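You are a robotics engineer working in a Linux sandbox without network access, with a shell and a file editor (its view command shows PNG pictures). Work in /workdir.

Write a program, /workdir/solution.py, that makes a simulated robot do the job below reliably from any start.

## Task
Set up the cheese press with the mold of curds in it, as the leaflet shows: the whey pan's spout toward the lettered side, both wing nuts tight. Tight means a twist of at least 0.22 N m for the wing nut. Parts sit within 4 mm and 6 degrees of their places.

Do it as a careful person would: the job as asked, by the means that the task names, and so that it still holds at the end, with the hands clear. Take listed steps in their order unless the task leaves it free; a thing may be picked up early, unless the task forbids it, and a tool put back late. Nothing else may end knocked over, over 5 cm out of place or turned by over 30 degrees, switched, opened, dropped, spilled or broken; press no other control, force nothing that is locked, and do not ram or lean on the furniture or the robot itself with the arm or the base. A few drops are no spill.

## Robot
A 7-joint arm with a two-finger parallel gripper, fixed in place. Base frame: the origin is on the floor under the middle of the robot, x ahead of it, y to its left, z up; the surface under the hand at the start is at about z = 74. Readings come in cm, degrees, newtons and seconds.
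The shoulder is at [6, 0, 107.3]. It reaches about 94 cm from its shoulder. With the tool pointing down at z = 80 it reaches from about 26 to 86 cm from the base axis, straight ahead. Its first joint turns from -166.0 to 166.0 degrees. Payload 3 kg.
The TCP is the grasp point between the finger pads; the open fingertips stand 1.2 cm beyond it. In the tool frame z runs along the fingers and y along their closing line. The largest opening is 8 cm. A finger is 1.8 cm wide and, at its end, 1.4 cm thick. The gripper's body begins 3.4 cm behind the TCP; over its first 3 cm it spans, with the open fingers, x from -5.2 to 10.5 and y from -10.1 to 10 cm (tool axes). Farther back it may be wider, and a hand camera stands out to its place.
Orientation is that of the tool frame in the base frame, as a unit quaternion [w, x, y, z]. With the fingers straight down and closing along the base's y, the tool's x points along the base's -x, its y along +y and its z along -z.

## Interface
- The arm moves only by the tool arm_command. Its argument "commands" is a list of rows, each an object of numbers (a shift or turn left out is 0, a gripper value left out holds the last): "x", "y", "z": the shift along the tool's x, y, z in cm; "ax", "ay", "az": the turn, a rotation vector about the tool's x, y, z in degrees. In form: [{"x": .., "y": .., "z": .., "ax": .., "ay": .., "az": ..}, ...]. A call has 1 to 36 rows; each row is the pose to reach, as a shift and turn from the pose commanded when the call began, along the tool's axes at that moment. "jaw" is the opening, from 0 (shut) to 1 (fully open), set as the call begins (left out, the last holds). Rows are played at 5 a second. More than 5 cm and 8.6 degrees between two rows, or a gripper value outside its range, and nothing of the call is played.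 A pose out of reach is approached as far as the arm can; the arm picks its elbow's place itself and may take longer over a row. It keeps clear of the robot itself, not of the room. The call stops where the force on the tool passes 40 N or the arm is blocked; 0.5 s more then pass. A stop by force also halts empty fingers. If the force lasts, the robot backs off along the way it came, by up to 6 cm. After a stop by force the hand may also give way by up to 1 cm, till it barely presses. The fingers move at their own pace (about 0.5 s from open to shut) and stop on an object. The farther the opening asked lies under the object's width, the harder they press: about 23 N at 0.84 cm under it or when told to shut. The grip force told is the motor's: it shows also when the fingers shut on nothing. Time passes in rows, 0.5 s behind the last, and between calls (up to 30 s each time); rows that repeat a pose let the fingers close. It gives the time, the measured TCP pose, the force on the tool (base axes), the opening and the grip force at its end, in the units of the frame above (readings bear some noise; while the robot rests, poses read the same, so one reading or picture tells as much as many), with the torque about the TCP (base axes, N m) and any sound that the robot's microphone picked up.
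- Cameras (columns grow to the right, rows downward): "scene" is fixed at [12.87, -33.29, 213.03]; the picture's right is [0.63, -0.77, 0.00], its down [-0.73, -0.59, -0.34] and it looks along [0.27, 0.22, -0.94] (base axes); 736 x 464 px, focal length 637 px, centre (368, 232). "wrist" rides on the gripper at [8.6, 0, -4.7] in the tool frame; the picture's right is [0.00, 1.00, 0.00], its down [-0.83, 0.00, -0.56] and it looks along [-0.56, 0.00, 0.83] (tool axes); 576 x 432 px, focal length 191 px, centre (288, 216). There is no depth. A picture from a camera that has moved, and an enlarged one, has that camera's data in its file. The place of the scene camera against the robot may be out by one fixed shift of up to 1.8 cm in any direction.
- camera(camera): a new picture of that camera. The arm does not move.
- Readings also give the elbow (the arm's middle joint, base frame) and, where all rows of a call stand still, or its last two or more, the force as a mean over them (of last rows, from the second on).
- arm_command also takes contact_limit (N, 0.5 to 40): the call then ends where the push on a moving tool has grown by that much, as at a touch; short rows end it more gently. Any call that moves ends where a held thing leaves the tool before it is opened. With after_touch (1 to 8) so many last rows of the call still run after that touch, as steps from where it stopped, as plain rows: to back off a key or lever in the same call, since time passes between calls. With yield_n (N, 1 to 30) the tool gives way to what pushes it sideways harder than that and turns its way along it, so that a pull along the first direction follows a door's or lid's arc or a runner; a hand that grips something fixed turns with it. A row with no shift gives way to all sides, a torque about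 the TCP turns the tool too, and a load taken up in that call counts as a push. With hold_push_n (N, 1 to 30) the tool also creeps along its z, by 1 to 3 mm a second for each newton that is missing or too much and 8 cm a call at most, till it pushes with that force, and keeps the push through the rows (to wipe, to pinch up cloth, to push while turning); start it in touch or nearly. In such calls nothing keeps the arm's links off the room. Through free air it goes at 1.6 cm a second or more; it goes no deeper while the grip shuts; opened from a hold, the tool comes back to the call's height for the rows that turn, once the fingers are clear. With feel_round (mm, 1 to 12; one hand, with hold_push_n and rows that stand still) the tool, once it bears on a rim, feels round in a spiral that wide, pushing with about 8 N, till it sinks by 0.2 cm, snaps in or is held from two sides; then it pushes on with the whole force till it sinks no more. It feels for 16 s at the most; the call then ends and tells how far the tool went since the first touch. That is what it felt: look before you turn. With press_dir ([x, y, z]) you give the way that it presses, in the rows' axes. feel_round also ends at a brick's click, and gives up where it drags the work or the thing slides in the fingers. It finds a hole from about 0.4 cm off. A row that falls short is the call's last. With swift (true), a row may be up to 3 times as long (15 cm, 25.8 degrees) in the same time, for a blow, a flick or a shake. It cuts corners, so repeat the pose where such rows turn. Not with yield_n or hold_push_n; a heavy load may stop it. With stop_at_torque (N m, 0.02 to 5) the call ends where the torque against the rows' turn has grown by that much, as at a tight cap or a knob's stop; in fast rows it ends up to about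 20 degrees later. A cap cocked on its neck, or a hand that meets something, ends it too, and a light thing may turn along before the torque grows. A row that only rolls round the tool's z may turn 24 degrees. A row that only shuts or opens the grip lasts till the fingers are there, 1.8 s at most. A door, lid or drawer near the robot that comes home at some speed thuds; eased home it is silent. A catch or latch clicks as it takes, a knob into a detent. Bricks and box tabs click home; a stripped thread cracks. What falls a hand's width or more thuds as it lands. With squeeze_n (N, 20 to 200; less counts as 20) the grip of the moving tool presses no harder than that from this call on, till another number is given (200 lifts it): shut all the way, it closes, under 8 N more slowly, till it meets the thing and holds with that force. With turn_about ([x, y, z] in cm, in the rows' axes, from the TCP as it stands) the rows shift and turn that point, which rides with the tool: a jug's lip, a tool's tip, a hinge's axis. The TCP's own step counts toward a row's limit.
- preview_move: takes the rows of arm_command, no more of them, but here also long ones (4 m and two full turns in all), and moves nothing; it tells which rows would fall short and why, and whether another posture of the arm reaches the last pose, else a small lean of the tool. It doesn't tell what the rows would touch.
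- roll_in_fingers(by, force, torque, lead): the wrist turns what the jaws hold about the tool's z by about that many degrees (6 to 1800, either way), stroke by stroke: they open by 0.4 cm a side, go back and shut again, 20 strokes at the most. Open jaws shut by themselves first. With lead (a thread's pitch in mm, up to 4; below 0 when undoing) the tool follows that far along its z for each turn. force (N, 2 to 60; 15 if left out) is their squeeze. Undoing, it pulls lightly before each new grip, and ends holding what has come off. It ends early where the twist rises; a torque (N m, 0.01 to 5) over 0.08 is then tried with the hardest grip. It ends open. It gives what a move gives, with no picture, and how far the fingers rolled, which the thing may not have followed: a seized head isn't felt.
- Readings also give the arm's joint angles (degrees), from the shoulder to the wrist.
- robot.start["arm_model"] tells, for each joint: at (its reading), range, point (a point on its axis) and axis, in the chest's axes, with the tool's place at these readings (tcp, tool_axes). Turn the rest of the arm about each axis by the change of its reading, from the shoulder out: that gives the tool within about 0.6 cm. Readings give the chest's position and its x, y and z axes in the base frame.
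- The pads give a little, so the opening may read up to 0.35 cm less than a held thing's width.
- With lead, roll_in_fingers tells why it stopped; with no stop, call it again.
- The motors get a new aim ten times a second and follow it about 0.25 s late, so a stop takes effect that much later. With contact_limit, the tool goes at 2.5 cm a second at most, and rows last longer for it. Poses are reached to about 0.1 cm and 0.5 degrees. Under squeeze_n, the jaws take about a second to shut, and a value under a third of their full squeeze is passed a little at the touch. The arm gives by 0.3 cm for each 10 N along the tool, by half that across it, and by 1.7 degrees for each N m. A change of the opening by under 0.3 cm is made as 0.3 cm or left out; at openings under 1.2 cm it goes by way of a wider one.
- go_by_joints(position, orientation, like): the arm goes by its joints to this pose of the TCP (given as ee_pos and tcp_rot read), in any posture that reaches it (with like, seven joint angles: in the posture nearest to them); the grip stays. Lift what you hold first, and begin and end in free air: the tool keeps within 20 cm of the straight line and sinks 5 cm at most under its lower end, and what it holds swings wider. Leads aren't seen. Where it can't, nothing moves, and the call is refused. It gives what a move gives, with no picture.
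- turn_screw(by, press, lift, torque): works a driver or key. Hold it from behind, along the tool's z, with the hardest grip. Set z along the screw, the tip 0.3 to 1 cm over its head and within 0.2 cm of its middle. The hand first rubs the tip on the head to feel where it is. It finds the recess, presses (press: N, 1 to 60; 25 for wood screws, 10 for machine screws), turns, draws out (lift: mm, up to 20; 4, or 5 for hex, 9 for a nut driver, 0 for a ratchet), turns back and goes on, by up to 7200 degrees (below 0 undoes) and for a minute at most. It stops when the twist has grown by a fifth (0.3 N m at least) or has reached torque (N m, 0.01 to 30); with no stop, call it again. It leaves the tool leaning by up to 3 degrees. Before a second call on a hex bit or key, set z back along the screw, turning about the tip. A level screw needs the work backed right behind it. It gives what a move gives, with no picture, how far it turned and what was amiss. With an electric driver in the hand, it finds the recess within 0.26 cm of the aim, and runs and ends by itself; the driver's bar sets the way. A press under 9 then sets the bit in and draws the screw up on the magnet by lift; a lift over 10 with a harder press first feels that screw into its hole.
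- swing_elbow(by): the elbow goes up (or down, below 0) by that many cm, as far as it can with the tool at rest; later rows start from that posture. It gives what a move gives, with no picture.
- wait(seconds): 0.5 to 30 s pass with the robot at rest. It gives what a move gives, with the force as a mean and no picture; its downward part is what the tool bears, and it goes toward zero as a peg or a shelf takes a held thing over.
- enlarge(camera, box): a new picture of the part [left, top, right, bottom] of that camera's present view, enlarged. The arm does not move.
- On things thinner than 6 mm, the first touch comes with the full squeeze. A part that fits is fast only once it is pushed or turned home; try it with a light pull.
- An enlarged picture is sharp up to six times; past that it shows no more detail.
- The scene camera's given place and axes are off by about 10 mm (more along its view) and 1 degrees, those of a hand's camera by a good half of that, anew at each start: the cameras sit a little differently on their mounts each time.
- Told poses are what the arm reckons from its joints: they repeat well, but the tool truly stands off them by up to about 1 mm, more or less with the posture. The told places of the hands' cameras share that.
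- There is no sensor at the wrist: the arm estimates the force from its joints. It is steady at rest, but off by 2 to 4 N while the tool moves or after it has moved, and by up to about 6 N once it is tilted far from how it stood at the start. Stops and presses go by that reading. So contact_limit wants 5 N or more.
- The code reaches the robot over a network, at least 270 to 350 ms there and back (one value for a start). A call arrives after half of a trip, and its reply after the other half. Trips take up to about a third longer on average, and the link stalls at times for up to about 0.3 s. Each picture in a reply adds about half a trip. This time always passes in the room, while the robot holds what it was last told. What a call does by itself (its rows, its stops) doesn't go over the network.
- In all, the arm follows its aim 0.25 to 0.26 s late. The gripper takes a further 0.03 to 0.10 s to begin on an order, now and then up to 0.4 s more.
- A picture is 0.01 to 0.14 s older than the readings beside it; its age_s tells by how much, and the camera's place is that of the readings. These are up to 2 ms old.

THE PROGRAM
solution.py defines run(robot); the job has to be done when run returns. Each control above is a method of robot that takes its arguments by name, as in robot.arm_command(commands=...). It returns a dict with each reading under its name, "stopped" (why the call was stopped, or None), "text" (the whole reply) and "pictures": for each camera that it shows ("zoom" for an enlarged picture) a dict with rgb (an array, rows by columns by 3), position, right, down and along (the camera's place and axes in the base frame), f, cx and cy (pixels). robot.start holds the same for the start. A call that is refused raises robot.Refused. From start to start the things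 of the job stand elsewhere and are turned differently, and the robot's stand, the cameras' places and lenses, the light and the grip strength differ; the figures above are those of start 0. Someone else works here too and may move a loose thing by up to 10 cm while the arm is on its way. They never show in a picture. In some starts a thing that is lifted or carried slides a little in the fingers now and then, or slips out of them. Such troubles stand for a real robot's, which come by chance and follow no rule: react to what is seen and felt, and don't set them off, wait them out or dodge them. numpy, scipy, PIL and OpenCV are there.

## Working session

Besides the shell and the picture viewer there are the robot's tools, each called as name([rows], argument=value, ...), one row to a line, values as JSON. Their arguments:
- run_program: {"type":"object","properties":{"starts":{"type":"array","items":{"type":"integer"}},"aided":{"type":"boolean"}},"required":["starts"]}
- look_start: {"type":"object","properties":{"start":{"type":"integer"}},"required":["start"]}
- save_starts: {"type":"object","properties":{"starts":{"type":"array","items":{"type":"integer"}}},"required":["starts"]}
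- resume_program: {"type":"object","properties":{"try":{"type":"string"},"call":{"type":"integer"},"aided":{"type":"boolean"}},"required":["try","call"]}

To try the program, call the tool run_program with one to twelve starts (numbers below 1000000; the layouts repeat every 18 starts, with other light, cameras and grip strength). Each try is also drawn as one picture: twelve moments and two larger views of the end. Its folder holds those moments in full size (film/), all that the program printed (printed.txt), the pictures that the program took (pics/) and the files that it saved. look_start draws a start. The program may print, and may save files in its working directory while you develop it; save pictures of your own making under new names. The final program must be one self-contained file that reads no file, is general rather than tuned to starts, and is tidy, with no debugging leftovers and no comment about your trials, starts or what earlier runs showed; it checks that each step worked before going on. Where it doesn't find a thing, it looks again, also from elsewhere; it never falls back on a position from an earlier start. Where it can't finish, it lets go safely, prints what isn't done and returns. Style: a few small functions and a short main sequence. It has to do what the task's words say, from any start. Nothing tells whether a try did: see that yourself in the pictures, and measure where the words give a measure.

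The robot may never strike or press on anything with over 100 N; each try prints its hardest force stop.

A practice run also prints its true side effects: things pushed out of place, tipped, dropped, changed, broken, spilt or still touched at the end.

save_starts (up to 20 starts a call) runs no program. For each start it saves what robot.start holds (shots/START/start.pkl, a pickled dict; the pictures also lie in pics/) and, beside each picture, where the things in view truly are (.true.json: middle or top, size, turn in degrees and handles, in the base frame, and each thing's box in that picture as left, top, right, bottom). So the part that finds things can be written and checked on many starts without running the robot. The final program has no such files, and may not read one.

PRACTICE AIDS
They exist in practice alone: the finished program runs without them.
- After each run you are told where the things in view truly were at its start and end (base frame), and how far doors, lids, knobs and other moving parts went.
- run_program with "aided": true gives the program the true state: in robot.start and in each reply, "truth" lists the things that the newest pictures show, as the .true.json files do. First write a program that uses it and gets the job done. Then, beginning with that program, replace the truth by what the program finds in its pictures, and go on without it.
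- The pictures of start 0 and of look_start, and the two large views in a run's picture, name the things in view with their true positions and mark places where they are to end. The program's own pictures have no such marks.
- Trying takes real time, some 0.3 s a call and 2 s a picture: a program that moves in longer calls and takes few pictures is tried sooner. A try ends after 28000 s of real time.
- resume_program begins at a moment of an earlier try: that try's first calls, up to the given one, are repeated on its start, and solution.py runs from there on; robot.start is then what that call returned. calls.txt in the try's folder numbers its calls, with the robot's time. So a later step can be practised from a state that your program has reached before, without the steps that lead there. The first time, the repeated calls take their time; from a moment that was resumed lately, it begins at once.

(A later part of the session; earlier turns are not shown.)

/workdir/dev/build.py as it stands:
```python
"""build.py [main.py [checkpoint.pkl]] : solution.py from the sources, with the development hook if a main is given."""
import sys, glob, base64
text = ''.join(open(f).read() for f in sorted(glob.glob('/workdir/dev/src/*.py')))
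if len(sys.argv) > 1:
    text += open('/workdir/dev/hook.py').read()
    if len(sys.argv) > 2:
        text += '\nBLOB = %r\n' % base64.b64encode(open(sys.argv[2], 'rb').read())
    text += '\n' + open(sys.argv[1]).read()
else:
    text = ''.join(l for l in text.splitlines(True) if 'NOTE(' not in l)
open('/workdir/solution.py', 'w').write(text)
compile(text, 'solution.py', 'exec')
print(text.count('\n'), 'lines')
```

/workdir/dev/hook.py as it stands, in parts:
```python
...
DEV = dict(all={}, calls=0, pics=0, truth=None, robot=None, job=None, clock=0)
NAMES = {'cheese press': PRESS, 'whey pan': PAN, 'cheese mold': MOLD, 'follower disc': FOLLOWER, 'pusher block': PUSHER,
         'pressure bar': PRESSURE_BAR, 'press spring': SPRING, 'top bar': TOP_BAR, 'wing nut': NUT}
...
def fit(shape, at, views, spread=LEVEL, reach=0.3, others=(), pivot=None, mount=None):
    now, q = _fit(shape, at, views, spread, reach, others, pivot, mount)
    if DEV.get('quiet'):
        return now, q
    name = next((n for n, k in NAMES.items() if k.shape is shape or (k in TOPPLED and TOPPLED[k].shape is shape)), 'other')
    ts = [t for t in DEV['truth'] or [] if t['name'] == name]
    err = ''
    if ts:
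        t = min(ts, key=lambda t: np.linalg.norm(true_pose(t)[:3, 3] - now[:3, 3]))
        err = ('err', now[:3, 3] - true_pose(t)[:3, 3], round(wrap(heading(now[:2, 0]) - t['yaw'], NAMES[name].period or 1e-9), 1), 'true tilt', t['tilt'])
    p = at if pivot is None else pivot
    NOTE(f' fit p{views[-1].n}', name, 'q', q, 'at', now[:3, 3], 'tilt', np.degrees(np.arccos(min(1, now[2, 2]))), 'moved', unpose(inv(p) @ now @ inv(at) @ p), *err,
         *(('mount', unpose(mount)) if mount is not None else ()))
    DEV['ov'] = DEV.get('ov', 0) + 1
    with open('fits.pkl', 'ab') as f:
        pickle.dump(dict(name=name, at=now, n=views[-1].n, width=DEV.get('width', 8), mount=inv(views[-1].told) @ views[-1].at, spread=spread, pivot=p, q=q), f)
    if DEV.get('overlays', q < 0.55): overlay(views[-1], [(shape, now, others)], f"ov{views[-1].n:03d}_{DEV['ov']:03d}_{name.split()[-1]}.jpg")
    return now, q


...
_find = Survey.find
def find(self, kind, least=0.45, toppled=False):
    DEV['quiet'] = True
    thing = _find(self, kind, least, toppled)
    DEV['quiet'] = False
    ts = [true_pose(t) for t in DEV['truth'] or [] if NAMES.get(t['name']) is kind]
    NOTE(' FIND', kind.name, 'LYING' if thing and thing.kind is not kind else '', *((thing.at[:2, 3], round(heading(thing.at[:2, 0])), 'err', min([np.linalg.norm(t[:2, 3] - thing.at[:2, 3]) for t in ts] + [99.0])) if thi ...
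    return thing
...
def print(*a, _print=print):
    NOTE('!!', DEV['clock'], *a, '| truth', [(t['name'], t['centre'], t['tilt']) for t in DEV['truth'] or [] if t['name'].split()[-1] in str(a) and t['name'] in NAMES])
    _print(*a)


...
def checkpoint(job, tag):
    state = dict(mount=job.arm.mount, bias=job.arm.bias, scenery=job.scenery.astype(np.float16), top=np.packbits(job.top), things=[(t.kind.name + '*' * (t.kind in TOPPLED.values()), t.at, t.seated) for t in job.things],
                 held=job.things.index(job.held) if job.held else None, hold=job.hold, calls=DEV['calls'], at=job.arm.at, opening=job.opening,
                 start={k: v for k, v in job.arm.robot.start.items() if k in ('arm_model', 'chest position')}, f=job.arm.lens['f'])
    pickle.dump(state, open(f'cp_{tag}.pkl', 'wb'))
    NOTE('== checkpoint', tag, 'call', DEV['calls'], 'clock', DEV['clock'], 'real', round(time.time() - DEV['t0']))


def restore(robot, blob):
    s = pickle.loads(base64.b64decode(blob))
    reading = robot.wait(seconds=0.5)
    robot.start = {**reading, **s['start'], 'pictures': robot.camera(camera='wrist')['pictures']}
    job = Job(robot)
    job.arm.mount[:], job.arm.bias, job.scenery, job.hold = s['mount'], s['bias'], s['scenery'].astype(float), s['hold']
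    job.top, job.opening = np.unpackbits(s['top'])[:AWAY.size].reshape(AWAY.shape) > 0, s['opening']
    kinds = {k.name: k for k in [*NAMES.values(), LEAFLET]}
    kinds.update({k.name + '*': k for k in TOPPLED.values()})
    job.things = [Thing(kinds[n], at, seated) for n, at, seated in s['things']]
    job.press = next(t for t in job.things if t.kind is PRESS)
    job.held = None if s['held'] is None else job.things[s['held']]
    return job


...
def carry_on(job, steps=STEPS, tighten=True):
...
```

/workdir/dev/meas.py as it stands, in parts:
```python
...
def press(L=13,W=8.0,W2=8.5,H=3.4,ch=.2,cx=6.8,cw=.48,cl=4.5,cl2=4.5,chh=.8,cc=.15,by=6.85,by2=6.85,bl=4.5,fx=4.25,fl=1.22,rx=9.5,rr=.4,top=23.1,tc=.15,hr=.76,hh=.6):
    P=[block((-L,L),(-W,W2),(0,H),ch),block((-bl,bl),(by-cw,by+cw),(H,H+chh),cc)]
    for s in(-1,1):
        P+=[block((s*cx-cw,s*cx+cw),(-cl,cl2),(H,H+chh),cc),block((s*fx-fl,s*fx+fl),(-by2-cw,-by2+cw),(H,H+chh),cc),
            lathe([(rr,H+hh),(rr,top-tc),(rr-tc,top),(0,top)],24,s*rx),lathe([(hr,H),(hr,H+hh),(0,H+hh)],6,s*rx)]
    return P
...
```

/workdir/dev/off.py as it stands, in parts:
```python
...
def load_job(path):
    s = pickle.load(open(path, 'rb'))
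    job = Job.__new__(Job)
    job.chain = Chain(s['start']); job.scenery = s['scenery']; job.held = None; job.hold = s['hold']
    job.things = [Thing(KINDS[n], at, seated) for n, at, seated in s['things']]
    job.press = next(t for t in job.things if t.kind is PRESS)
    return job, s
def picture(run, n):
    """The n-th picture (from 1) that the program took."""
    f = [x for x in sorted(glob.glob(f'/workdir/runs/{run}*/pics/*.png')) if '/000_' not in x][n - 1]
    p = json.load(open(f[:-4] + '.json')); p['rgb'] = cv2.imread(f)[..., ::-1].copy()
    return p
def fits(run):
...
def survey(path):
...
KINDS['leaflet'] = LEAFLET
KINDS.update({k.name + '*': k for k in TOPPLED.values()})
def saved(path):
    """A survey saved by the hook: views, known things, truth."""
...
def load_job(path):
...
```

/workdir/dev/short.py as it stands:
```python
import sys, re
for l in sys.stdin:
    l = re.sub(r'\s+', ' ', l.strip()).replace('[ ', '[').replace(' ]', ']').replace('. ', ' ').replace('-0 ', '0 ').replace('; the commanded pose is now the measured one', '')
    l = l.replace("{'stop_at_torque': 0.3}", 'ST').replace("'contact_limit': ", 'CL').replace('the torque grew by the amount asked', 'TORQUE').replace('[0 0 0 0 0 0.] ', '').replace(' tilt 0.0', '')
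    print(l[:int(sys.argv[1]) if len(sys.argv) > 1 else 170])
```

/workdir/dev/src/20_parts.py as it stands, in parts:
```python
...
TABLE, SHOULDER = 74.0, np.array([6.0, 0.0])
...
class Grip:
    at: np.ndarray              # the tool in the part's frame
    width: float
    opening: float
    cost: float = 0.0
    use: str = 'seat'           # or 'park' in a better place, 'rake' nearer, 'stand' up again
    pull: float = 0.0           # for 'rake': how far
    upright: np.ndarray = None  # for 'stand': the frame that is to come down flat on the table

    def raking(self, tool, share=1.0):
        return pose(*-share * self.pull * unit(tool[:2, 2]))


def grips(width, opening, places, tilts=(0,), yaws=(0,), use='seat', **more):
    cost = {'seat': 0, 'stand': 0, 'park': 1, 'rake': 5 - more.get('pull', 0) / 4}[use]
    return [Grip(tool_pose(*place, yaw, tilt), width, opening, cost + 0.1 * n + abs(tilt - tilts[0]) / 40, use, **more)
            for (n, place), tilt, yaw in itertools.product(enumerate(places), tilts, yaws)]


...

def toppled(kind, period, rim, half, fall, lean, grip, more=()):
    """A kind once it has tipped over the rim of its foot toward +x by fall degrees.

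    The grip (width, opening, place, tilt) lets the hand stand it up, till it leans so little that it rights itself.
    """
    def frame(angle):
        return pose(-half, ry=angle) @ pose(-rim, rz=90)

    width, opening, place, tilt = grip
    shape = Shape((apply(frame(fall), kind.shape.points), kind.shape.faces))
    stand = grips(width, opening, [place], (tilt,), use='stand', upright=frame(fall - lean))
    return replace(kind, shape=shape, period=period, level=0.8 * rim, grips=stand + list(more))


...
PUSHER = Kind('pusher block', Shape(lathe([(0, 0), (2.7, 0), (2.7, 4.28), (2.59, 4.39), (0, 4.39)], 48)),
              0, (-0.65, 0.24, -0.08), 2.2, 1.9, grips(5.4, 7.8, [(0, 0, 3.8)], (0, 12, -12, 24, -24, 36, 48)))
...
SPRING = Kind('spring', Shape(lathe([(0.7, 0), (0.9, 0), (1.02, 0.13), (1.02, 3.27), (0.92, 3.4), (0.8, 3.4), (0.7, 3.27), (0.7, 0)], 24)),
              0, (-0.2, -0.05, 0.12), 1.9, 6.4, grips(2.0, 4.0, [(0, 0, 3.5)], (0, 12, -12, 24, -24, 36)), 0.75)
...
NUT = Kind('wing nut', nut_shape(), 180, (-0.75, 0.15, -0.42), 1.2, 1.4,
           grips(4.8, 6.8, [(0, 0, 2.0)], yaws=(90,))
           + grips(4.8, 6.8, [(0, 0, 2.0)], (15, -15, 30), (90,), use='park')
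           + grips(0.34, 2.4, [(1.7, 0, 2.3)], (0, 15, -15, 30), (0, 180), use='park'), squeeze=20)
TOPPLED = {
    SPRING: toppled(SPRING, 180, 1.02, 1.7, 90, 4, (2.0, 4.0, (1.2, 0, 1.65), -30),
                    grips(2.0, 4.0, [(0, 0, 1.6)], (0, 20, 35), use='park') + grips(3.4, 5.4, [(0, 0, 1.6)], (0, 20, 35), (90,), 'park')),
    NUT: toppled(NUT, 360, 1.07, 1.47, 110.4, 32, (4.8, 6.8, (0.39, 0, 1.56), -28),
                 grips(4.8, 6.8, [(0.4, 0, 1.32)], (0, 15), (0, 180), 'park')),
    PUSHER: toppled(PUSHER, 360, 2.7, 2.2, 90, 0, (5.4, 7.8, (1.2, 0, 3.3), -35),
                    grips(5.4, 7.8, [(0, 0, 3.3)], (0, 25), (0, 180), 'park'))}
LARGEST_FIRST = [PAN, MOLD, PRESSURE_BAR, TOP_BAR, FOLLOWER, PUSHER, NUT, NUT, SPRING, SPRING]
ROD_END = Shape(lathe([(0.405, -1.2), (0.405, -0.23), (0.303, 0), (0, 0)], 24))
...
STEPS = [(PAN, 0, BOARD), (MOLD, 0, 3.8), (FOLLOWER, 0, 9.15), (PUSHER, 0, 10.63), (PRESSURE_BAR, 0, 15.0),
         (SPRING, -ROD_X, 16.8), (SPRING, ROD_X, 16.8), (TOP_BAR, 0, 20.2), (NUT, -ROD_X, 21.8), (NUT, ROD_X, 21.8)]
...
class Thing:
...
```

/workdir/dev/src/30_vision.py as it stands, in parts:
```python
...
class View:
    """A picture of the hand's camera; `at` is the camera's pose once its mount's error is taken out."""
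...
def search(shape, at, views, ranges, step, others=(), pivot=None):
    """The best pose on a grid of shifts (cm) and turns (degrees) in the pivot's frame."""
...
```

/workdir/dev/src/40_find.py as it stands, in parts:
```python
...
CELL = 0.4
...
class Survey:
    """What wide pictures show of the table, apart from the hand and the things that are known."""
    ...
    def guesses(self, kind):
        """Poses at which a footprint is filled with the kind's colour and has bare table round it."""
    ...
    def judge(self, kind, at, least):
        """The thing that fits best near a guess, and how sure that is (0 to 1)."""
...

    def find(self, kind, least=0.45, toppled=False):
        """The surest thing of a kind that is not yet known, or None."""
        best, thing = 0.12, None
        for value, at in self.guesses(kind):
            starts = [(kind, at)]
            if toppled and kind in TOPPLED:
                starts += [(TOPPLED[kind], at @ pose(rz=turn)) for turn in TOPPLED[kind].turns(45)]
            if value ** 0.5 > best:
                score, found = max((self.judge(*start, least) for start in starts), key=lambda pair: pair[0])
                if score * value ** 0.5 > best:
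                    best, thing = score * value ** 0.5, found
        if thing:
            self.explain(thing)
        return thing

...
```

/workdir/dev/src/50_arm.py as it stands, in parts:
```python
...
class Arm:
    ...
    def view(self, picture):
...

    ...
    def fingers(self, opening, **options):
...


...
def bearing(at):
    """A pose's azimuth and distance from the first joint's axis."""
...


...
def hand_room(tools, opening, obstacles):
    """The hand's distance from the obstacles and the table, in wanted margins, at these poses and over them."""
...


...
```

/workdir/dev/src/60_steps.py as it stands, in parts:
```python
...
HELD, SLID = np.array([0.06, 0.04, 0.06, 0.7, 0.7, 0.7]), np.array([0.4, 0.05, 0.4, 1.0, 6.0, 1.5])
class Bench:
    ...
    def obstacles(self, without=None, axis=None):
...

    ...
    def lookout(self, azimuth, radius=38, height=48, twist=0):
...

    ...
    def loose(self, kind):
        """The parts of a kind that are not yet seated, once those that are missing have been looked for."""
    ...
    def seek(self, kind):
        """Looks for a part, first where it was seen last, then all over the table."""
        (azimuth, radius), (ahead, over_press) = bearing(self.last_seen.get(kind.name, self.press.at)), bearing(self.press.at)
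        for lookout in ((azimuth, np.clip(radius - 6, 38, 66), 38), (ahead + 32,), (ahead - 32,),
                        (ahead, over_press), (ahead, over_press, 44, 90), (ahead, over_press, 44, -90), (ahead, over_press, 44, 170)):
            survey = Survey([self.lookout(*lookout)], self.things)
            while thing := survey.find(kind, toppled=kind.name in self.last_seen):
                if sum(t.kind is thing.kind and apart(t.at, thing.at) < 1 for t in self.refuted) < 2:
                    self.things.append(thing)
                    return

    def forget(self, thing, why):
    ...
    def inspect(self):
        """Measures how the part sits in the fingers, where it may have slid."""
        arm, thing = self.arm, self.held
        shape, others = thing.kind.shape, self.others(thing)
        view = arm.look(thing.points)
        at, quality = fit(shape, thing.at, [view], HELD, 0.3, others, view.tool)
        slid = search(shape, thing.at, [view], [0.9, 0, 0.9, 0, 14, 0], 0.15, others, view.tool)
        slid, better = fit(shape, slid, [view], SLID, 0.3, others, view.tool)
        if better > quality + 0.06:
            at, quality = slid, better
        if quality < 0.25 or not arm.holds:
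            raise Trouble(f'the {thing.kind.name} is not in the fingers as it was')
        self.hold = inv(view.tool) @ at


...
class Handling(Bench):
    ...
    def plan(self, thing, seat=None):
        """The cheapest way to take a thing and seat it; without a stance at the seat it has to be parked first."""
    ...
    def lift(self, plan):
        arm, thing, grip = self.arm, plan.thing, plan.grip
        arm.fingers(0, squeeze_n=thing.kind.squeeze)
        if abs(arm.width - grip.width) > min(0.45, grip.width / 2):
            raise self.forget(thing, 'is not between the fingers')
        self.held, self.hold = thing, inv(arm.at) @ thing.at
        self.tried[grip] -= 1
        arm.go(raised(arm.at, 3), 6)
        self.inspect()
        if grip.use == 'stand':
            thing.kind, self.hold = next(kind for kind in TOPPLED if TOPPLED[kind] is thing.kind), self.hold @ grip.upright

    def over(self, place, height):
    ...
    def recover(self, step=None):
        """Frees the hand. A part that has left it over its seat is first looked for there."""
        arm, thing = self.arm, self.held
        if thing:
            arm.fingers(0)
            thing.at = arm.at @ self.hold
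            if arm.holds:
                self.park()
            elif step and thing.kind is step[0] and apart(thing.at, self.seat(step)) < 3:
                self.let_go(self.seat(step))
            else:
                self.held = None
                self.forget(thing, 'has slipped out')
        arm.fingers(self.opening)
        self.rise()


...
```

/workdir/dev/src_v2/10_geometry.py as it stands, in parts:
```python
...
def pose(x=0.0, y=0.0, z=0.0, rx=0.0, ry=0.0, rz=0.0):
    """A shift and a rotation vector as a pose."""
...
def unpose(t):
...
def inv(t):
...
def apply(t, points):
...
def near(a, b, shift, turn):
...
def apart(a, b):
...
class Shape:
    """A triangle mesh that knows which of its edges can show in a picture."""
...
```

```bash
cd /workdir; for r in 022_start32 022_start35 025_start44; do echo == $r; grep -E "^> reach|FIND|left the tool|^!!" runs/$r/log.txt | grep -B1 -A5 "left the tool; the c" | python3 dev/short.py 200; done; python3 - <<'E'
exec(open('dev/off.py').read())
v,k,t=saved('runs/025_start38/sv5.pkl')
print([ (x['name'],x['centre'],x['tilt'],x['yaw'],x.get('size')) for x in t if x['name']=='wing nut'][-3:])
p=picture('025_start38',162)
q=picture('025_start38',366)
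cv2.imwrite('dev/a.png',np.hstack([p['rgb'],q['rgb']])[...,::-1])
E
```

```text
== 022_start32
> reach whey pan g24 seat cost 1.1 sw 0
#67 119s arm 10 [-0.04 -0.01 -26.08 0 0 0.] -> [34.8 29.52 88.69] F [0.6 0.5 -0.2] M [-0.07 -0.03 -0.01] w 0.0 24.7 [43 -2 3 154 0 28 -48] stopped in row 5: the held thing left the tool; the commande
!! 119.0 Again: the arm did not arrive (stopped in row 5: the held thing left the tool) | truth []
FIND whey pan [39.42 27.54] -84 err 0.18
> reach whey pan g24 seat cost 1.1 sw 0
> reach mold g0 seat cost 0.0 sw 0
> reach follower disc g0 seat cost 0.0 sw 0
> reach pusher block g0 seat cost 0.0 sw 0
> reach pressure bar g0 seat cost 0.1 sw 0
#189 319s arm 10 [8.16 -0.08 -24.7 0 0 0.] -> [53.17 34.03 92.95] F [0.2 -0.7 1.6] M [0.13 -0.18 -0.01] w 0.0 24.7 [39 20 1 112 -19 58 -48] stopped in row 6: the held thing left the tool; the commande
!! 318.8 Again: the arm did not arrive (stopped in row 6: the held thing left the tool) | truth []
FIND pressure bar [52.39 34.62] 102 err 0.24
> reach pressure bar g0 seat cost 0.1 sw 0
#211 353s arm 28 [24.19 12.84 7.9 -33.52 -0.15 103.15] -> [52.48 29.12 104.51] F [0.4 -0.4 0.6] M [0.08 -0.03 0.] w 0.0 21.8 [34 7 2 112 -14 71 -44] stopped in row 7: the held thing left the tool; the
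!! 353.2 Again: the arm did not arrive (stopped in row 7: the held thing left the tool) | truth []
FIND pressure bar [53.23 31.56] 83 err 0.2
> reach pressure bar g0 seat cost 0.1 sw 0
!! 406.0 Again: the pressure bar is not where it was put | truth [('cheese press', [45.9, 6.1, 85.5], 0), ('pressure bar', [75.8, 21.0, 74.9], 0), ('top bar', [67.5, 36.2, 74.8], 0)]
FIND pressure bar NONE
FIND pressure bar NONE
== 022_start35
> reach wing nut g0 seat cost 0.1 sw 0
#259 441s arm 10 [0.08 0.05 -26.03 0 0 0.] -> [38.49 -25.78 104.99] F [-0.1 -1.1 1.2] M [0.1 0.06 -0.06] w 0.0 23.9 [-37 -22 -1 144 -1 57 -33] stopped in row 10: the held thing left the tool; the comm
!! 441.0 Again: the arm did not arrive (stopped in row 10: the held thing left the tool) | truth []
> reach wing nut g0 seat cost 0.2 sw 0
FIND wing nut [37.79 -42.33] 87 err 0.03
> reach wing nut g0 seat cost 0.2 sw 0
!! 940.4 The press is set up and both wing nuts are tight | truth [('cheese press', [44.9, 3.8, 85.5], 0), ('wing nut', [44.9, 13.3, 97.0], 0), ('wing nut', [45.3, -5.7, 96.9], 0)]
== 025_start44
> reach top bar g0 seat cost 0.2 sw 0
#248 520s arm 13 [21.54 17.72 6.96 1.18 0.04 -3.76] -> [43.65 41.73 104.58] F [-0.5 0.2 -1.3] M [0.03 -0.19 0.] w 0.0 16.6 [45 5 8 116 -20 62 -73] stopped in row 7: the held thing left the tool; the c
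!! 520.5 Again: the arm did not arrive (stopped in row 7: the held thing left the tool) | truth []
FIND top bar [41.99 46.3] 137 err 0.14
> reach top bar g4 seat cost 4.6 sw -45
> reach wing nut g0 seat cost 0.1 sw 0
> reach wing nut g3 park cost 7.9 sw 0
#380 819s arm 10 [12.94 0 -22.53 0 0 0.] -> [59.16 21.58 96.07] F [0.1 0.1 -1.4] M [0.09 -0.07 -0.02] w 0.0 16.4 [11 22 5 104 22 74 41] stopped in row 7: the held thing left the tool; the commande ['h
!! 818.8 Again: the arm did not arrive (stopped in row 7: the held thing left the tool) | truth []
FIND wing nut [64.35 21.5] 80 err 0.18
> reach wing nut g1 park cost 7.1 sw 0
> reach wing nut g0 seat cost 0.2 sw 0
#419 921s arm 3 [0 0 -3 0 0 -0.] -> [8.51 47.95 78.94] F [0.3 -2 -0.7] M [0.2 -0.13 -0.21] w 0.0 15.0 -50 stopped in row 3: the held thing left the tool; the commande
!! 921.4 Again: the arm did not arrive (stopped in row 3: the held thing left the tool) | truth []
FIND wing nut [8.61 48.03] 48 err 0.22
> reach wing nut g0 seat cost 0.2 sw 0
!! 1477.8 The press is set up and both wing nuts are tight | truth [('cheese press', [42.5, 28.3, 85.5], 0), ('wing nut', [35.6, 34.8, 96.9], 0), ('wing nut', [49.7, 22.1, 96.9], 0)]
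[('wing nut', [11.4, 57.5, 75.2], 0, 134.0, [4.8, 2.2, 2.4]), ('wing nut', [11.5, 57.6, 104.2], 0, 134.0, [4.8, 2.2, 2.4]), ('wing nut', [-0.1, 70.8, 75.2], 180, -41.0, [4.8, 2.2, 2.4])]
```

View /workdir/dev/a.png

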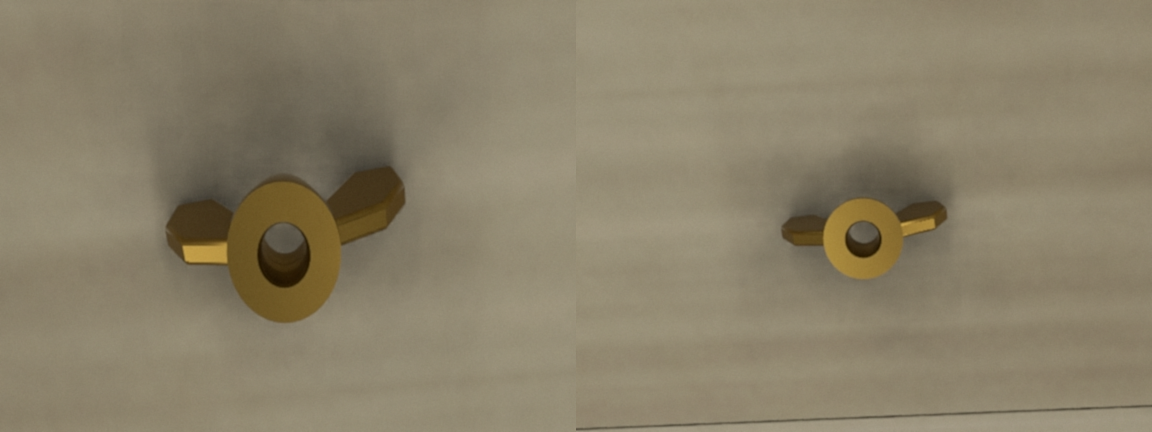

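```bash
cd /workdir; python3 - <<'E'
import re
p='dev/src/20_parts.py'; s=open(p).read()
s=s.replace("""    use: str = 'seat'           # or 'park' in a better place, 'rake' nearer, 'stand' up again
    pull: float = 0.0           # for 'rake': how far
    upright: np.ndarray = None  # for 'stand': the frame that is to come down flat on the table
""","""    use: str = 'seat'           # or 'park' in a better place, 'rake' nearer, 'turn' over after a fall
    pull: float = 0.0           # for 'rake': how far
    becomes: tuple = ()         # for 'turn': the kind that it becomes, and the frame that has to come down flat for that
""")
s=s.replace("'stand': 0,","'turn': 0,")
a=s.index('def toppled('); b=s.index('TAN = ')
s=s[:a]+'''def resting(kind, angle):
    """The pose in which a part touches the table when it is tipped toward +y."""
    points = apply(pose(rx=-angle), kind.shape.points)
    return pose(0, -(points[:, 1].min() + points[:, 1].max()) / 2, -points[:, 2].min(), rx=-angle)


def fallen(kind, period, angle, release, becomes, grip, more=()):
    """A part that has come to rest tipped by an angle.

    With the grip (width, opening, place, tilts) the hand turns it back to the release angle, from which it settles.
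    """
    width, opening, place, tilts = grip
    shape = Shape((apply(resting(kind, angle), kind.shape.points), kind.shape.faces))
    frame = resting(kind, angle) @ inv(resting(kind, release))
    turns = grips(width, opening, [place], tilts, (90,), 'turn', becomes=(becomes, frame))
    return replace(kind, shape=shape, period=period, level=0.4 * shape.high[2], grips=turns + list(more))


'''+s[b:]
a=s.index('TOPPLED = {'); b=s.index('LARGEST_FIRST =')
s=s[:a]+'''LYING_SPRING = fallen(SPRING, 180, 90, 4, SPRING, (2.0, 4.0, (0, 1.2, 1.65), (-30,)),
                      grips(2.0, 4.0, [(0, 0, 1.6)], (0, 20, 35), (90,), 'park') + grips(3.4, 5.4, [(0, 0, 1.6)], (0, 20, 35), use='park'))
LYING_NUT = fallen(NUT, 360, 110.4, 32, NUT, (4.8, 6.8, (0, 0.51, 1.56), (-28,)),
                   grips(4.8, 6.8, [(0, 0.52, 1.32)], (0, 15), (90, 270), 'park'))
UPTURNED_NUT = fallen(NUT, 180, 180, 140, LYING_NUT, (4.8, 6.8, (0, 0, 1.6), (-15, 0)),
                      grips(4.8, 6.8, [(0, 0, 1.6)], (0, 15, 30), (90,), 'park'))
LYING_PUSHER = fallen(PUSHER, 360, 90, 0, PUSHER, (5.4, 7.8, (0, 1.2, 3.3), (-35,)),
                      grips(5.4, 7.8, [(0, 0, 3.3)], (0, 25), (90, 270), 'park'))
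FALLEN = [LYING_SPRING, LYING_NUT, UPTURNED_NUT, LYING_PUSHER]
'''+s[b:]
open(p,'w').write(s)

p='dev/src/40_find.py'; s=open(p).read()
a=s.index('    def find(self'); b=s.index('        if thing:\n            self.explain')
s=s[:a]+'''    def find(self, kind, least=0.45, fallen=(), refuted=()):
        """The surest thing of a kind that is not yet known, or None. Finds that a close look refuted count less."""
        best, thing = 0.12, None
        for value, at in self.guesses(kind):
            if value ** 0.5 > best:
                for start in [(kind, at)] + [(other, at @ pose(rz=turn)) for other in fallen for turn in other.turns(45)]:
                    score, found = self.judge(*start, least)
                    score *= value ** 0.5 / 2 ** sum(t.kind is found.kind and near(t.at, found.at, 1.5, 60) for t in refuted)
                    if score > best:
                        best, thing = score, found
'''+s[b:]
open(p,'w').write(s)

p='dev/src/60_steps.py'; s=open(p).read()
s=s.replace('''            survey = Survey([self.lookout(*lookout)], self.things)
            while thing := survey.find(kind, toppled=kind.name in self.last_seen):
                if sum(t.kind is thing.kind and apart(t.at, thing.at) < 1 for t in self.refuted) < 2:
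                    self.things.append(thing)
                    return
''','''            thing = Survey([self.lookout(*lookout)], self.things).find(kind, 0.45, fallen, self.refuted)
            if thing:
                self.things.append(thing)
                return
''')
s=s.replace('''        (azimuth, radius), (ahead, over_press) = bearing(self.last_seen.get(kind.name, self.press.at)), bearing(self.press.at)
''','''        (azimuth, radius), (ahead, over_press) = bearing(self.last_seen.get(kind.name, self.press.at)), bearing(self.press.at)
        fallen = [other for other in FALLEN if other.name == kind.name and kind.name in self.last_seen]
''')
s=s.replace('''        """Measures how the part sits in the fingers, where it may have slid."""''','''        """Measures how the part sits in the fingers. A slide has to fit clearly better, the more so the more it turns."""''')
s=s.replace('''        slid = search(shape, thing.at, [view], [0.9, 0, 0.9, 0, 14, 0], 0.15, others, view.tool)
        slid, better = fit(shape, slid, [view], SLID, 0.3, others, view.tool)
        if better > quality + 0.06:
            at, quality = slid, better
''','''        best = quality + 0.06
        for ranges, pivot in ([0, 0, 0.9, 0, 0, 0], pose()), ([0.9, 0, 0.9, 0, 14, 0], view.tool):
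            slid, better = fit(shape, search(shape, thing.at, [view], ranges, 0.15, others, pivot), [view], SLID, 0.3, others, view.tool)
            score = better - 0.02 * np.linalg.norm(unpose(inv(thing.at) @ slid)[3:])
            if score > best:
                at, quality, best = slid, better, score
''')
s=s.replace('''        if grip.use == 'stand':
            thing.kind, self.hold = next(kind for kind in TOPPLED if TOPPLED[kind] is thing.kind), self.hold @ grip.upright
''','''        if grip.becomes:
            thing.kind, self.hold = grip.becomes[0], self.hold @ grip.becomes[1]
''')
open(p,'w').write(s)

p='dev/hook.py'; s=open(p).read()
s=s.replace("if k.shape is shape or (k in TOPPLED and TOPPLED[k].shape is shape))","if k.shape is shape or any(f.name == k.name and f.shape is shape for f in FALLEN))")
s=s.replace("def find(self, kind, least=0.45, toppled=False):","def find(self, kind, *a):").replace("_find(self, kind, least, toppled)","_find(self, kind, *a)")
s=s.replace("'LYING' if thing and thing.kind is not kind else ''","f'LYING{FALLEN.index(thing.kind)}' if thing and thing.kind is not kind else ''")
s=s.replace("+ [99.0])) if thing else ('NONE',)))","+ [99.0])) if thing else ('NONE',)), *(['TRUE', [(t['centre'], t['tilt']) for t in DEV['truth'] or [] if NAMES.get(t['name']) is kind], 0] if len(a) > 1 else []))")
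s=s.replace("t.kind.name + '*' * (t.kind in TOPPLED.values())","t.kind.name + (str(FALLEN.index(t.kind)) if t.kind in FALLEN else '')")
s=s.replace("kinds.update({k.name + '*': k for k in TOPPLED.values()})","kinds.update({k.name + str(n): k for n, k in enumerate(FALLEN)})")
open(p,'w').write(s)
p='dev/off.py'; s=open(p).read()
s=s.replace("KINDS.update({k.name + '*': k for k in TOPPLED.values()})","KINDS.update({k.name + str(n): k for n, k in enumerate(FALLEN)})")
open(p,'w').write(s)
E
grep -n "TOPPLED\|toppled" dev/src/* dev/*.py | cut -c1-120
cat > dev/t10.py <<'E'
"""Replays the in-hand inspections of the springs and others offline."""
exec(open('/workdir/dev/off.py').read())
import time,re
for run in sys.argv[2:]:
    F=fits(run); L=[l for l in open(glob.glob(f'/workdir/runs/{run}*/log.txt')[0]) if l.startswith(' fit')]
    for f,l in zip(F,L):
        if f['name'] in sys.argv[1].split(',') and np.array_equal(f['spread'],HELD):
            v=View(picture(run,f['n']),f['mount'],f['width']); shape=NAMES[f['name']].shape
            err=np.array(re.search(r'err \[(.*?)\]',l)[1].split(),float)
            out=[f"{run} p{f['n']} {f['name'][-6:]} q {f['q']:.2f} {err}"]
            for ranges,pivot in ([0,0,.9,0,0,0],pose()),([.9,0,.9,0,14,0],v.tool):
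                slid,b=fit(shape,search(shape,f['at'],[v],ranges,.15,(),pivot),[v],SLID,.3,(),v.tool)
                a=np.linalg.norm(unpose(inv(f['at'])@slid)[3:]); sc=b-.02*a
                out.append(f"{b:.2f} {a:.0f}deg {err+slid[:3,3]-f['at'][:3,3]} {'ACC' if sc>f['q']+.06 else ''}")
            if 'ACC' in str(out): print(' | '.join(out), 'tt', l.split()[-1])
E
python3 dev/t10.py "press spring" 025_start38 025_start40 025_start41 025_start44 025_start48 025_start50 025_start51 025_start52
```

```text
025_start38 p103 spring q 0.59 [ 0.21  0.12 -0.04] | 0.73 4deg [ 0.64  0.27 -0.14] ACC | 0.56 4deg [ 1.3   0.46 -0.92]  tt 0
025_start50 p94 spring q 0.56 [-0.05  0.04 -0.1 ] | 0.72 1deg [ 0.24  0.31 -0.42] ACC | 0.69 15deg [0.23 0.37 0.12]  tt 0
025_start52 p100 spring q 0.68 [-0.06  0.21 -0.06] | 0.93 1deg [-0.18  0.07  0.09] ACC | 0.93 1deg [-0.18  0.07  0.09] ACC tt 0
```

```bash
cd /workdir; python3 - <<'E'
p='dev/src/60_steps.py'; s=open(p).read()
a=s.index('        best = quality + 0.06'); b=s.index('        if quality < 0.25 or not arm.holds')
s=s[:a]+'''        slid = search(shape, thing.at, [view], [0.9, 0, 0.9, 0, 14, 0], 0.15, others, view.tool)
        slid, better = fit(shape, slid, [view], SLID, 0.3, others, view.tool)
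        slide = unpose(pose(*-view.tool[:3, 3]) @ slid @ inv(thing.at) @ pose(*view.tool[:3, 3]))
        if better > quality + 0.04 + 0.4 * np.linalg.norm(slide[:2]) + 0.02 * np.linalg.norm(slide[3:]):
            at, quality = slid, better
'''+s[b:]
s=s.replace("A slide has to fit clearly better, the more so the more it turns.","A slide must fit clearly better, the more so if it is not downward.")
open(p,'w').write(s)
E
cat > dev/t10.py <<'E'
"""Replays the in-hand inspections from the logs."""
exec(open('/workdir/dev/off.py').read())
import time,re
for run in sys.argv[1:]:
    F=fits(run); L=[l for l in open(glob.glob(f'/workdir/runs/{run}*/log.txt')[0]) if l.startswith(' fit')]
    for f,g,l in zip(F,F[1:],L):
        if np.array_equal(f['spread'],HELD) and g['q']>f['q']+.04:
            err=np.array(re.search(r'err \[(.*?)\]',l)[1].split(),float); t=f['pivot'][:3,3]
            slide=unpose(pose(*-t)@g['at']@inv(f['at'])@pose(*t))
            print(run,f['n'],f['name'],round(f['q'],2),err,'|',round(g['q'],2),err+g['at'][:3,3]-f['at'][:3,3],slide,'ACC' if g['q']>f['q']+.04+.4*np.linalg.norm(slide[:2])+.02*np.linalg.norm(slide[3:]) else '')
E
python3 dev/t10.py 022_start29 025_start38 025_start40 025_start41 025_start44 025_start48 025_start50 025_start51 025_start52
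```

```text
022_start29 91 pressure bar 0.69 [-0.29  0.15  0.39] | 0.83 [-0.29  0.09  0.11] [ 0.03 -0.03 -0.27 -0.68  1.26 -0.3 ] ACC
022_start29 138 wing nut 0.86 [-0.24  0.14  0.11] | 0.9 [-0.22  0.13  0.11] [ 0.01  0.01 -0.   -0.6  -0.31  0.68] 
025_start38 67 follower disc 0.5 [0.07 0.07 0.11] | 0.59 [0.11 0.12 0.01] [-0.01  0.04 -0.09  0.23 -0.8   0.09] ACC
025_start40 40 whey pan 0.69 [0.08 0.03 0.1 ] | 0.76 [ 0.07 -0.01  0.11] [-0.02 -0.    0.    0.05 -0.06 -0.36] ACC
025_start40 86 press spring 0.85 [0.07 0.04 0.08] | 0.94 [ 0.09  0.12 -0.01] [ 0.06  0.1  -0.09 -0.4   0.54 -0.41] 
025_start41 86 pusher block 0.47 [ 0.09 -0.    0.42] | 0.94 [ 0.09 -0.01  0.05] [ 0.   -0.   -0.37 -0.08  0.04  0.44] ACC
025_start50 43 whey pan 0.47 [-0.13 -0.08  0.59] | 0.68 [-0.04 -0.08  0.44] [-0.01 -0.    0.03 -0.18 -2.98 -0.22] ACC
025_start50 94 press spring 0.56 [-0.05  0.04 -0.1 ] | 0.69 [0.23 0.38 0.12] [ -0.34  -0.32   0.07  10.69 -10.21   0.12] 
025_start50 115 press spring 0.86 [-0.14 -0.12  0.13] | 0.91 [0.05 0.06 0.59] [ -0.51  -0.46   0.33  10.9  -11.92   0.37] 
025_start50 121 top bar 0.74 [-0.06 -0.01  0.41] | 0.95 [-0.13 -0.06 -0.07] [ 0.   -0.06 -0.46  0.36  2.32 -0.34] ACC
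025_start51 94 press spring 0.68 [ 0.08 -0.06 -0.01] | 0.72 [ 0.28  0.02 -0.02] [-0.07 -0.01 -0.03  1.5  -4.4  -0.09] 
025_start52 100 press spring 0.68 [-0.06  0.21 -0.06] | 0.93 [-0.18  0.06  0.13] [-0.14 -0.16  0.19  0.26 -0.21 -1.16] ACC
```

```bash
cd /workdir; cat > dev/main9.py <<'E'
def main(robot):
    job = restore(robot, BLOB)
    job.forget(job.loose(NUT)[0], '')
    carry_on(job, STEPS[-1:])
E
python3 dev/build.py dev/main9.py runs/025_start38/cp_run_down9.pkl; sed -n '424,428p' runs/025_start38/calls.txt | cut -c1-150
```

```text
1580 lines
424 947.9 s arm_command
425 949.2 s arm_command
426 950.9 s arm_command
427 953.6 s arm_command
428 954.0 s camera
```

resume_program(try="025_start38", call=426, aided=true)

```text
start 38: the program ran to its end; ended at 1033 s after 45 calls; force stops 0; side effects: none; picture: runs/026_start38/film.png
truly, at the start (base frame, cm): cheese press middle [50.6, 43.0, 85.5], turned 131.0 degrees; whey pan middle [24.5, 51.9, 75.0], turned 72.0 degrees; cheese mold middle [53.6, 15.0, 78.1], turned -151.0 degrees; follower disc middle [70.9, 10.3, 75.6], turned 74.0 degrees; pusher block middle [13.2, 71.6, 76.2], turned -20.0 degrees; pressure bar middle [29.3, 68.9, 74.9], turned -44.0 degrees; press spring middle [59.2, 55.3, 75.7], turned 62.0 degrees; press spring middle [48.0, 27.4, 75.7], turned -171.0 degrees; top bar middle [36.9, 78.1, 74.8], turned 138.0 degrees; wing nut middle [78.6, 27.8, 75.2], turned -71.0 degrees; wing nut middle [69.3, 33.0, 75.2], turned -81.0 degrees
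truly, at the end (base frame, cm): cheese press middle [50.6, 43.0, 85.5], turned 131.0 degrees; whey pan middle [52.0, 44.4, 78.4], turned 131.0 degrees; cheese mold middle [50.9, 43.2, 81.9], turned -49.0 degrees; follower disc middle [51.0, 43.2, 84.8], turned 131.0 degrees; pusher block middle [50.9, 43.2, 86.8], turned -53.0 degrees; pressure bar middle [50.8, 43.3, 89.9], turned -49.0 degrees; press spring middle [44.7, 50.3, 92.5], turned 115.0 degrees; top bar middle [50.8, 43.3, 95.0], turned 131.0 degrees; wing nut middle [57.1, 36.1, 97.1], turned -154.0 degrees; wing nut middle [-0.1, 70.8, 75.2], turned -41.0 degrees
Again: there is no room to set the wing nut down.
Again: there is no room to set the wing nut down.
Again: there is no room to set the wing nut down.
Again: there is no room to set the wing nut down.
Again: there is no room to set the wing nut down.
Again: there is no room to set the wing nut down.
Again: there is no room to set the wing nut down.
Again: there is no room to set the wing nut down.
Again: there is no room to set the wing nut down.
Again: there is no room to set the wing nut down.
Not done: the wing nut is not in its place.
```

```bash
cd /workdir; head -45 runs/026_start38/log.txt | python3 dev/short.py 190; tail -12 runs/026_start38/log.txt | python3 dev/short.py 190
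```

```text
#1 952s wai 0 {'seconds': 0.5} -> [16.96 57.76 104.9] F [-0.6 0 2.9] M [-0.02 0.05 -0.1] w 6.79 0.0 36
> seek wing nut
#3 958s arm 23 [-16.65 -51.95 -7.32 0.17 -0.2 14.53] -> [64.17 30.36 111.95] F [-1.2 -0.8 0.9] M [0.13 -0.11 0.01] w 6.79 0.2 [50 20 -26 87 9 75 -6]
#4 960s go_ 0 -> [64.09 30.29 111.95] F [-0.2 -0.5 1.7] M [0.05 0.02 -0.16] w 6.79 0.1 [28 18 0 88 0 75 0]
SURVEY 1
FIND wing nut NONE TRUE [([57.1, 36.1, 97.1], 0), ([-0.1, 70.8, 75.2], 180)] 0
#12 970s arm 24 [40.5 28.25 -10.06 -0.13 -0.03 -48.53] -> [15.05 36.61 122.02] F [0.7 0.2 1.6] M [0.06 0.1 -0.02] w 6.79 0.0 [52 -35 17 128 10 85 -10]
#13 972s go_ 0 -> [15.08 36.77 121.91] F [-0.1 -0.8 1.6] M [0.19 0.12 -0.13] w 6.79 0.1 [78 -32 -2 128 -1 84 1]
SURVEY 2
FIND wing nut LYING2 [0.06 70.91] 139 err 0.19 TRUE [([57.1, 36.1, 97.1], 0), ([-0.1, 70.8, 75.2], 180)] 0
> reach wing nut g0 turn cost 6.2 sw 0
#21 982s arm 17 [-29.31 22.89 18.34 3.67 -14.5 26.68] -> [-0.01 70.77 103.58] F [0 -0.3 1.2] M [0.17 -0.07 -0.01] w 6.79 0.0 [88 26 10 92 -19 55 58]
#22 984s go_ 0 -> [-0.06 70.82 103.76] F [0.3 -0.9 2.3] M [0.03 0.04 -0.03] w 6.79 0.1 [96 25 1 92 -14 54 56]
#23 985s arm 2 {'jaw': 0.85} -> [-0.07 70.81 103.76] F [0.1 -1.1 2.5] M [0.06 0.05 -0.06] w 6.79 0.1 56
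fit p16 wing nut q 0.84 at [0.1 70.91 74.] moved [-0.03 -0.02 0 0 0 0.16] err [0.2 0.11 0.] 0.3 true tilt 180
#25 995s arm 36 [5.71 0.08 21.51 -0.31 -0.04 -0.09] {CL12} -> [-0.05 70.93 81.47] F [-0.6 -0.8 1.8] M [0.08 0.02 -0.01] w 6.79 0.0 [96 44 -1 95 -20 32 63]
fit p17 wing nut q 0.76 at [0.1 70.96 74.] moved [0.03 -0.04 0 0 0 -0.46] err [0.2 0.16 0.] -0.1 true tilt 180
#27 998s arm 7 [0.91 -0.1 3.33 0.26 -0.03 0.19] {CL12} -> [0 70.85 78.07] F [-1.2 -1.3 2.1] M [0.19 -0.12 0.08] w 6.79 0.0 64
#28 1000s arm 5 [0.65 0 2.41 0 0 -0.] {CL8} -> [-0.02 70.83 75.58] F [-0.5 -1.6 1.4] M [0.18 0.03 0.05] w 6.79 0.0 65
#29 1002s arm 2 {'jaw': 0.0, 'squeeze_n': 20} -> [-0.03 70.81 75.55] F [-0.7 -1.7 1.4] M [0.2 0 0.08] w 4.69 21.2 65
#30 1004s arm 3 [-0.78 0 -2.9 0 0 0.] -> [-0.01 70.81 78.52] F [0 -0.9 0.6] M [0.13 0.09 -0.1] w 4.69 20.7 64
fit p18 wing nut q 0.87 at [0.14 70.98 77.03] tilt 0.5 moved [-0.03 -0.02 -0.02 0.19 -0.47 0.02] err [0.24 0.18 0.03] -0.2 true tilt 180
fit p18 wing nut q 0.84 at [0.03 70.88 77.11] tilt 3.37 moved [0.01 0 -0.01 0.12 -3.37 -0.05] err [0.13 0.08 0.11] -0.1 true tilt 180
> park
!! 1003.7 Again: there is no room to set the wing nut down | truth [('wing nut', [57.1, 36.1, 97.1], 0), ('wing nut', [-0.1, 70.8, 78.2], 180)]
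> recover
#32 1006s arm 2 {'jaw': 0.0} -> [-0.03 70.82 78.51] F [-0.1 -1 0.7] M [0.15 0.12 -0.1] w 4.69 21.0 64
> park
!! 1006.1 Again: there is no room to set the wing nut down | truth [('wing nut', [57.1, 36.1, 97.1], 0), ('wing nut', [-0.1, 70.8, 78.2], 180)]
> recover
#33 1008s arm 2 {'jaw': 0.0} -> [-0.03 70.82 78.51] F [-0.2 -1 0.6] M [0.15 0.1 -0.11] w 4.69 21.5 64
> park
!! 1007.9 Again: there is no room to set the wing nut down | truth [('wing nut', [57.1, 36.1, 97.1], 0), ('wing nut', [-0.1, 70.8, 78.2], 180)]
> recover
#34 1010s arm 2 {'jaw': 0.0} -> [-0.03 70.82 78.51] F [-0.2 -0.9 0.7] M [0.11 0.1 -0.1] w 4.69 21.3 64
> park
!! 1009.6 Again: there is no room to set the wing nut down | truth [('wing nut', [57.1, 36.1, 97.1], 0), ('wing nut', [-0.1, 70.8, 78.2], 180)]
> recover
#35 1011s arm 2 {'jaw': 0.0} -> [-0.03 70.82 78.51] F [-0.1 -1 0.6] M [0.16 0.11 -0.09] w 4.69 20.9 64
> park
!! 1011.3 Again: there is no room to set the wing nut down | truth [('wing nut', [57.1, 36.1, 97.1], 0), ('wing nut', [-0.1, 70.8, 78.2], 180)]
> recover
#36 1013s arm 2 {'jaw': 0.0} -> [-0.03 70.82 78.51] F [-0.2 -0.9 0.7] M [0.16 0.11 -0.09] w 4.69 20.9 64
> park
!! 1013.1 Again: there is no room to set the wing nut down | truth [('wing nut', [57.1, 36.1, 97.1], 0), ('wing nut', [-0.1, 70.8, 78.2], 180)]
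#40 1020s arm 2 {'jaw': 0.0} -> [-0.03 70.82 78.51] F [-0.2 -0.9 0.6] M [0.13 0.08 -0.09] w 4.69 21.1 64
> park
!! 1019.9 Again: there is no room to set the wing nut down | truth [('wing nut', [57.1, 36.1, 97.1], 0), ('wing nut', [-0.1, 70.8, 78.2], 180)]
!! 1019.9 Not done: the wing nut is not in its place | truth [('wing nut', [57.1, 36.1, 97.1], 0), ('wing nut', [-0.1, 70.8, 78.2], 180)]
> withdraw
> recover
#41 1022s arm 2 {'jaw': 0.0} -> [-0.03 70.82 78.51] F [-0.2 -0.9 0.7] M [0.13 0.1 -0.1] w 4.69 21.0 64
> park
#42 1024s arm 7 [0.78 -0.01 2.9 0 0 -0.] {CL7} -> [-0.06 70.84 75.56] F [0.3 -1.4 1.5] M [0.16 0.14 0.13] w 4.69 20.8 65
#43 1026s arm 2 {'jaw': 0.85} -> [-0.04 70.82 75.55] F [0.3 -1.4 1.7] M [0.18 0.13 0.12] w 6.79 0.1 65
#44 1029s arm 11 [-7.29 0.09 -27.28 0 0 -0.] -> [-0.08 70.83 103.81] F [-0.3 -0.3 0.6] M [0.19 0.08 -0.06] w 6.79 0.0 [94 25 4 92 -16 54 56]
#45 1033s arm 14 [17.14 -22.23 -20.33 -5.78 14.24 -45.38] -> [2.4 39.76 118.97] F [-0.9 -1.2 2.3] M [0.19 -0.03 -0.15] w 6.79 0.1 [94 -29 1 130 0 79 0]
```

```bash
cd /workdir; sed -i 's/fallen(NUT, 180, 180, 140, LYING_NUT, (4.8, 6.8, (0, 0, 1.6), (-15, 0)),/fallen(NUT, 180, 180, 158, LYING_NUT, (4.8, 6.8, (0, 0, 1.65), (-10,)),/' dev/src/20_parts.py
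cat > dev/t11.py <<'E'
"""Feasibility of the grips for fallen parts, offline."""
exec(open('/workdir/dev/off.py').read())
import time
job,s=load_job(sys.argv[1])
rng=np.random.default_rng(0)
none=cKDTree([[0,0,0]])
for kind in FALLEN:
    for g in kind.grips:
        room=hand_room((pose(z=TABLE)@g.at)[None],g.opening,none)[0]
        after=hand_room((pose(z=TABLE)@inv(g.becomes[1])@g.at)[None],g.opening,none)[0] if g.becomes else None
        print(kind.name,FALLEN.index(kind),g.use,round(room,2),after and round(after,2),end=' | ')
    print()
    res=[]
    for n in range(int(sys.argv[2])):
        az,r=rng.uniform(-40,90),rng.uniform(35,80)
        at=pose(*SHOULDER,TABLE,rz=az)@pose(r,rz=rng.uniform(0,360))
        if job.obstacles().query(at[:3,3])[0]<4 or not job.top[int((at[1,3]+80)/CELL),int((at[0,3]+30)/CELL)]: continue
        t=Thing(kind,at); job.things.append(t)
        p=job.plan(t); job.things.remove(t)
        res.append(f"{r:.0f}:{p.grip.use if p.grip else None}{p.cost-6:.1f}")
    print('   ',*res)
E
python3 dev/t11.py runs/025_start38/cp_run_down9.pkl 30
```

```text
spring 0 turn 1.3 1.63 | spring 0 park 2.0 None | spring 0 park 1.46 None | spring 0 park 1.39 None | spring 0 park 2.0 None | spring 0 park 1.46 None | spring 0 park 1.39 None | 
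    47:park1.0 72:turn0.5 54:turn0.6 66:turn0.6 75:turn0.5 61:turn0.5 45:turn0.6 45:turn0.6 48:park1.1 78:turn0.9 63:turn0.5 56:turn0.7 59:park1.2 68:turn0.5
wing nut 1 turn 1.18 1.41 | wing nut 1 park 0.6 None | wing nut 1 park 0.6 None | wing nut 1 park 0.15 None | wing nut 1 park 0.15 None | 
    79:turn1.2 79:Noneinf 57:turn1.0 77:turn0.5 54:park4.1 47:park4.1 45:turn1.5 61:park4.2 60:turn3.1 72:park4.2 52:turn0.8 76:turn1.0 54:turn1.4 47:park4.1 79:Noneinf 58:turn0.8 72:park4.1 77:park4.1
wing nut 2 turn 1.92 1.58 | wing nut 2 park 2.0 None | wing nut 2 park 1.55 None | wing nut 2 park 1.38 None | 
    46:turn0.2 76:turn0.2 44:turn0.3 39:turn0.3 62:turn0.0 39:turn0.2 56:turn0.1 76:turn0.5 49:turn0.1 58:turn0.0 57:turn0.2 72:turn0.8 76:Noneinf 52:turn0.1 70:turn0.2 74:turn0.2 71:turn0.1 54:turn0.3
pusher block 3 turn 1.98 2.15 | pusher block 3 park 6.7 None | pusher block 3 park 6.7 None | pusher block 3 park 5.63 None | pusher block 3 park 5.63 None | 
    54:park1.2 58:turn0.4 56:park1.1 48:park1.0 39:turn0.3 61:turn0.9 66:park1.0 61:park1.2 75:park3.6 50:park1.1 60:park2.6 80:park2.0 50:park1.1
```

```bash
cd /workdir; sed -i "s/grips(4.8, 6.8, \[(0, 0.52, 1.32)\], (0, 15), (90, 270), 'park'))/grips(4.8, 6.8, [(0, 0.52, 1.42)], (0, 12), (90, 270), 'park'))/" dev/src/20_parts.py; python3 dev/build.py dev/main9.py runs/025_start38/cp_run_down9.pkl
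```

```text
1580 lines
```

resume_program(try="025_start38", call=426, aided=true)

```text
start 38: the program ran to its end; ended at 1571 s after 247 calls; force stops 0; side effects: none; picture: runs/027_start38/film.png
truly, at the start (base frame, cm): cheese press middle [50.6, 43.0, 85.5], turned 131.0 degrees; whey pan middle [24.5, 51.9, 75.0], turned 72.0 degrees; cheese mold middle [53.6, 15.0, 78.1], turned -151.0 degrees; follower disc middle [70.9, 10.3, 75.6], turned 74.0 degrees; pusher block middle [13.2, 71.6, 76.2], turned -20.0 degrees; pressure bar middle [29.3, 68.9, 74.9], turned -44.0 degrees; press spring middle [59.2, 55.3, 75.7], turned 62.0 degrees; press spring middle [48.0, 27.4, 75.7], turned -171.0 degrees; top bar middle [36.9, 78.1, 74.8], turned 138.0 degrees; wing nut middle [78.6, 27.8, 75.2], turned -71.0 degrees; wing nut middle [69.3, 33.0, 75.2], turned -81.0 degrees
truly, at the end (base frame, cm): cheese press middle [50.6, 43.1, 85.5], turned 131.0 degrees; whey pan middle [52.1, 44.4, 78.4], turned 131.0 degrees; cheese mold middle [50.9, 43.3, 81.8], turned -49.0 degrees; follower disc middle [51.0, 43.3, 84.8], turned 131.0 degrees; pusher block middle [51.0, 43.3, 86.7], turned -53.0 degrees; pressure bar middle [50.9, 43.3, 89.8], turned -49.0 degrees; press spring middle [44.8, 50.4, 92.4], turned 115.0 degrees; press spring middle [57.0, 36.3, 92.4], turned -176.0 degrees; top bar middle [50.9, 43.4, 94.9], turned 131.0 degrees; wing nut middle [57.1, 36.1, 96.9], turned -60.0 degrees; wing nut middle [44.6, 50.4, 96.9], turned -131.0 degrees
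DONE
```

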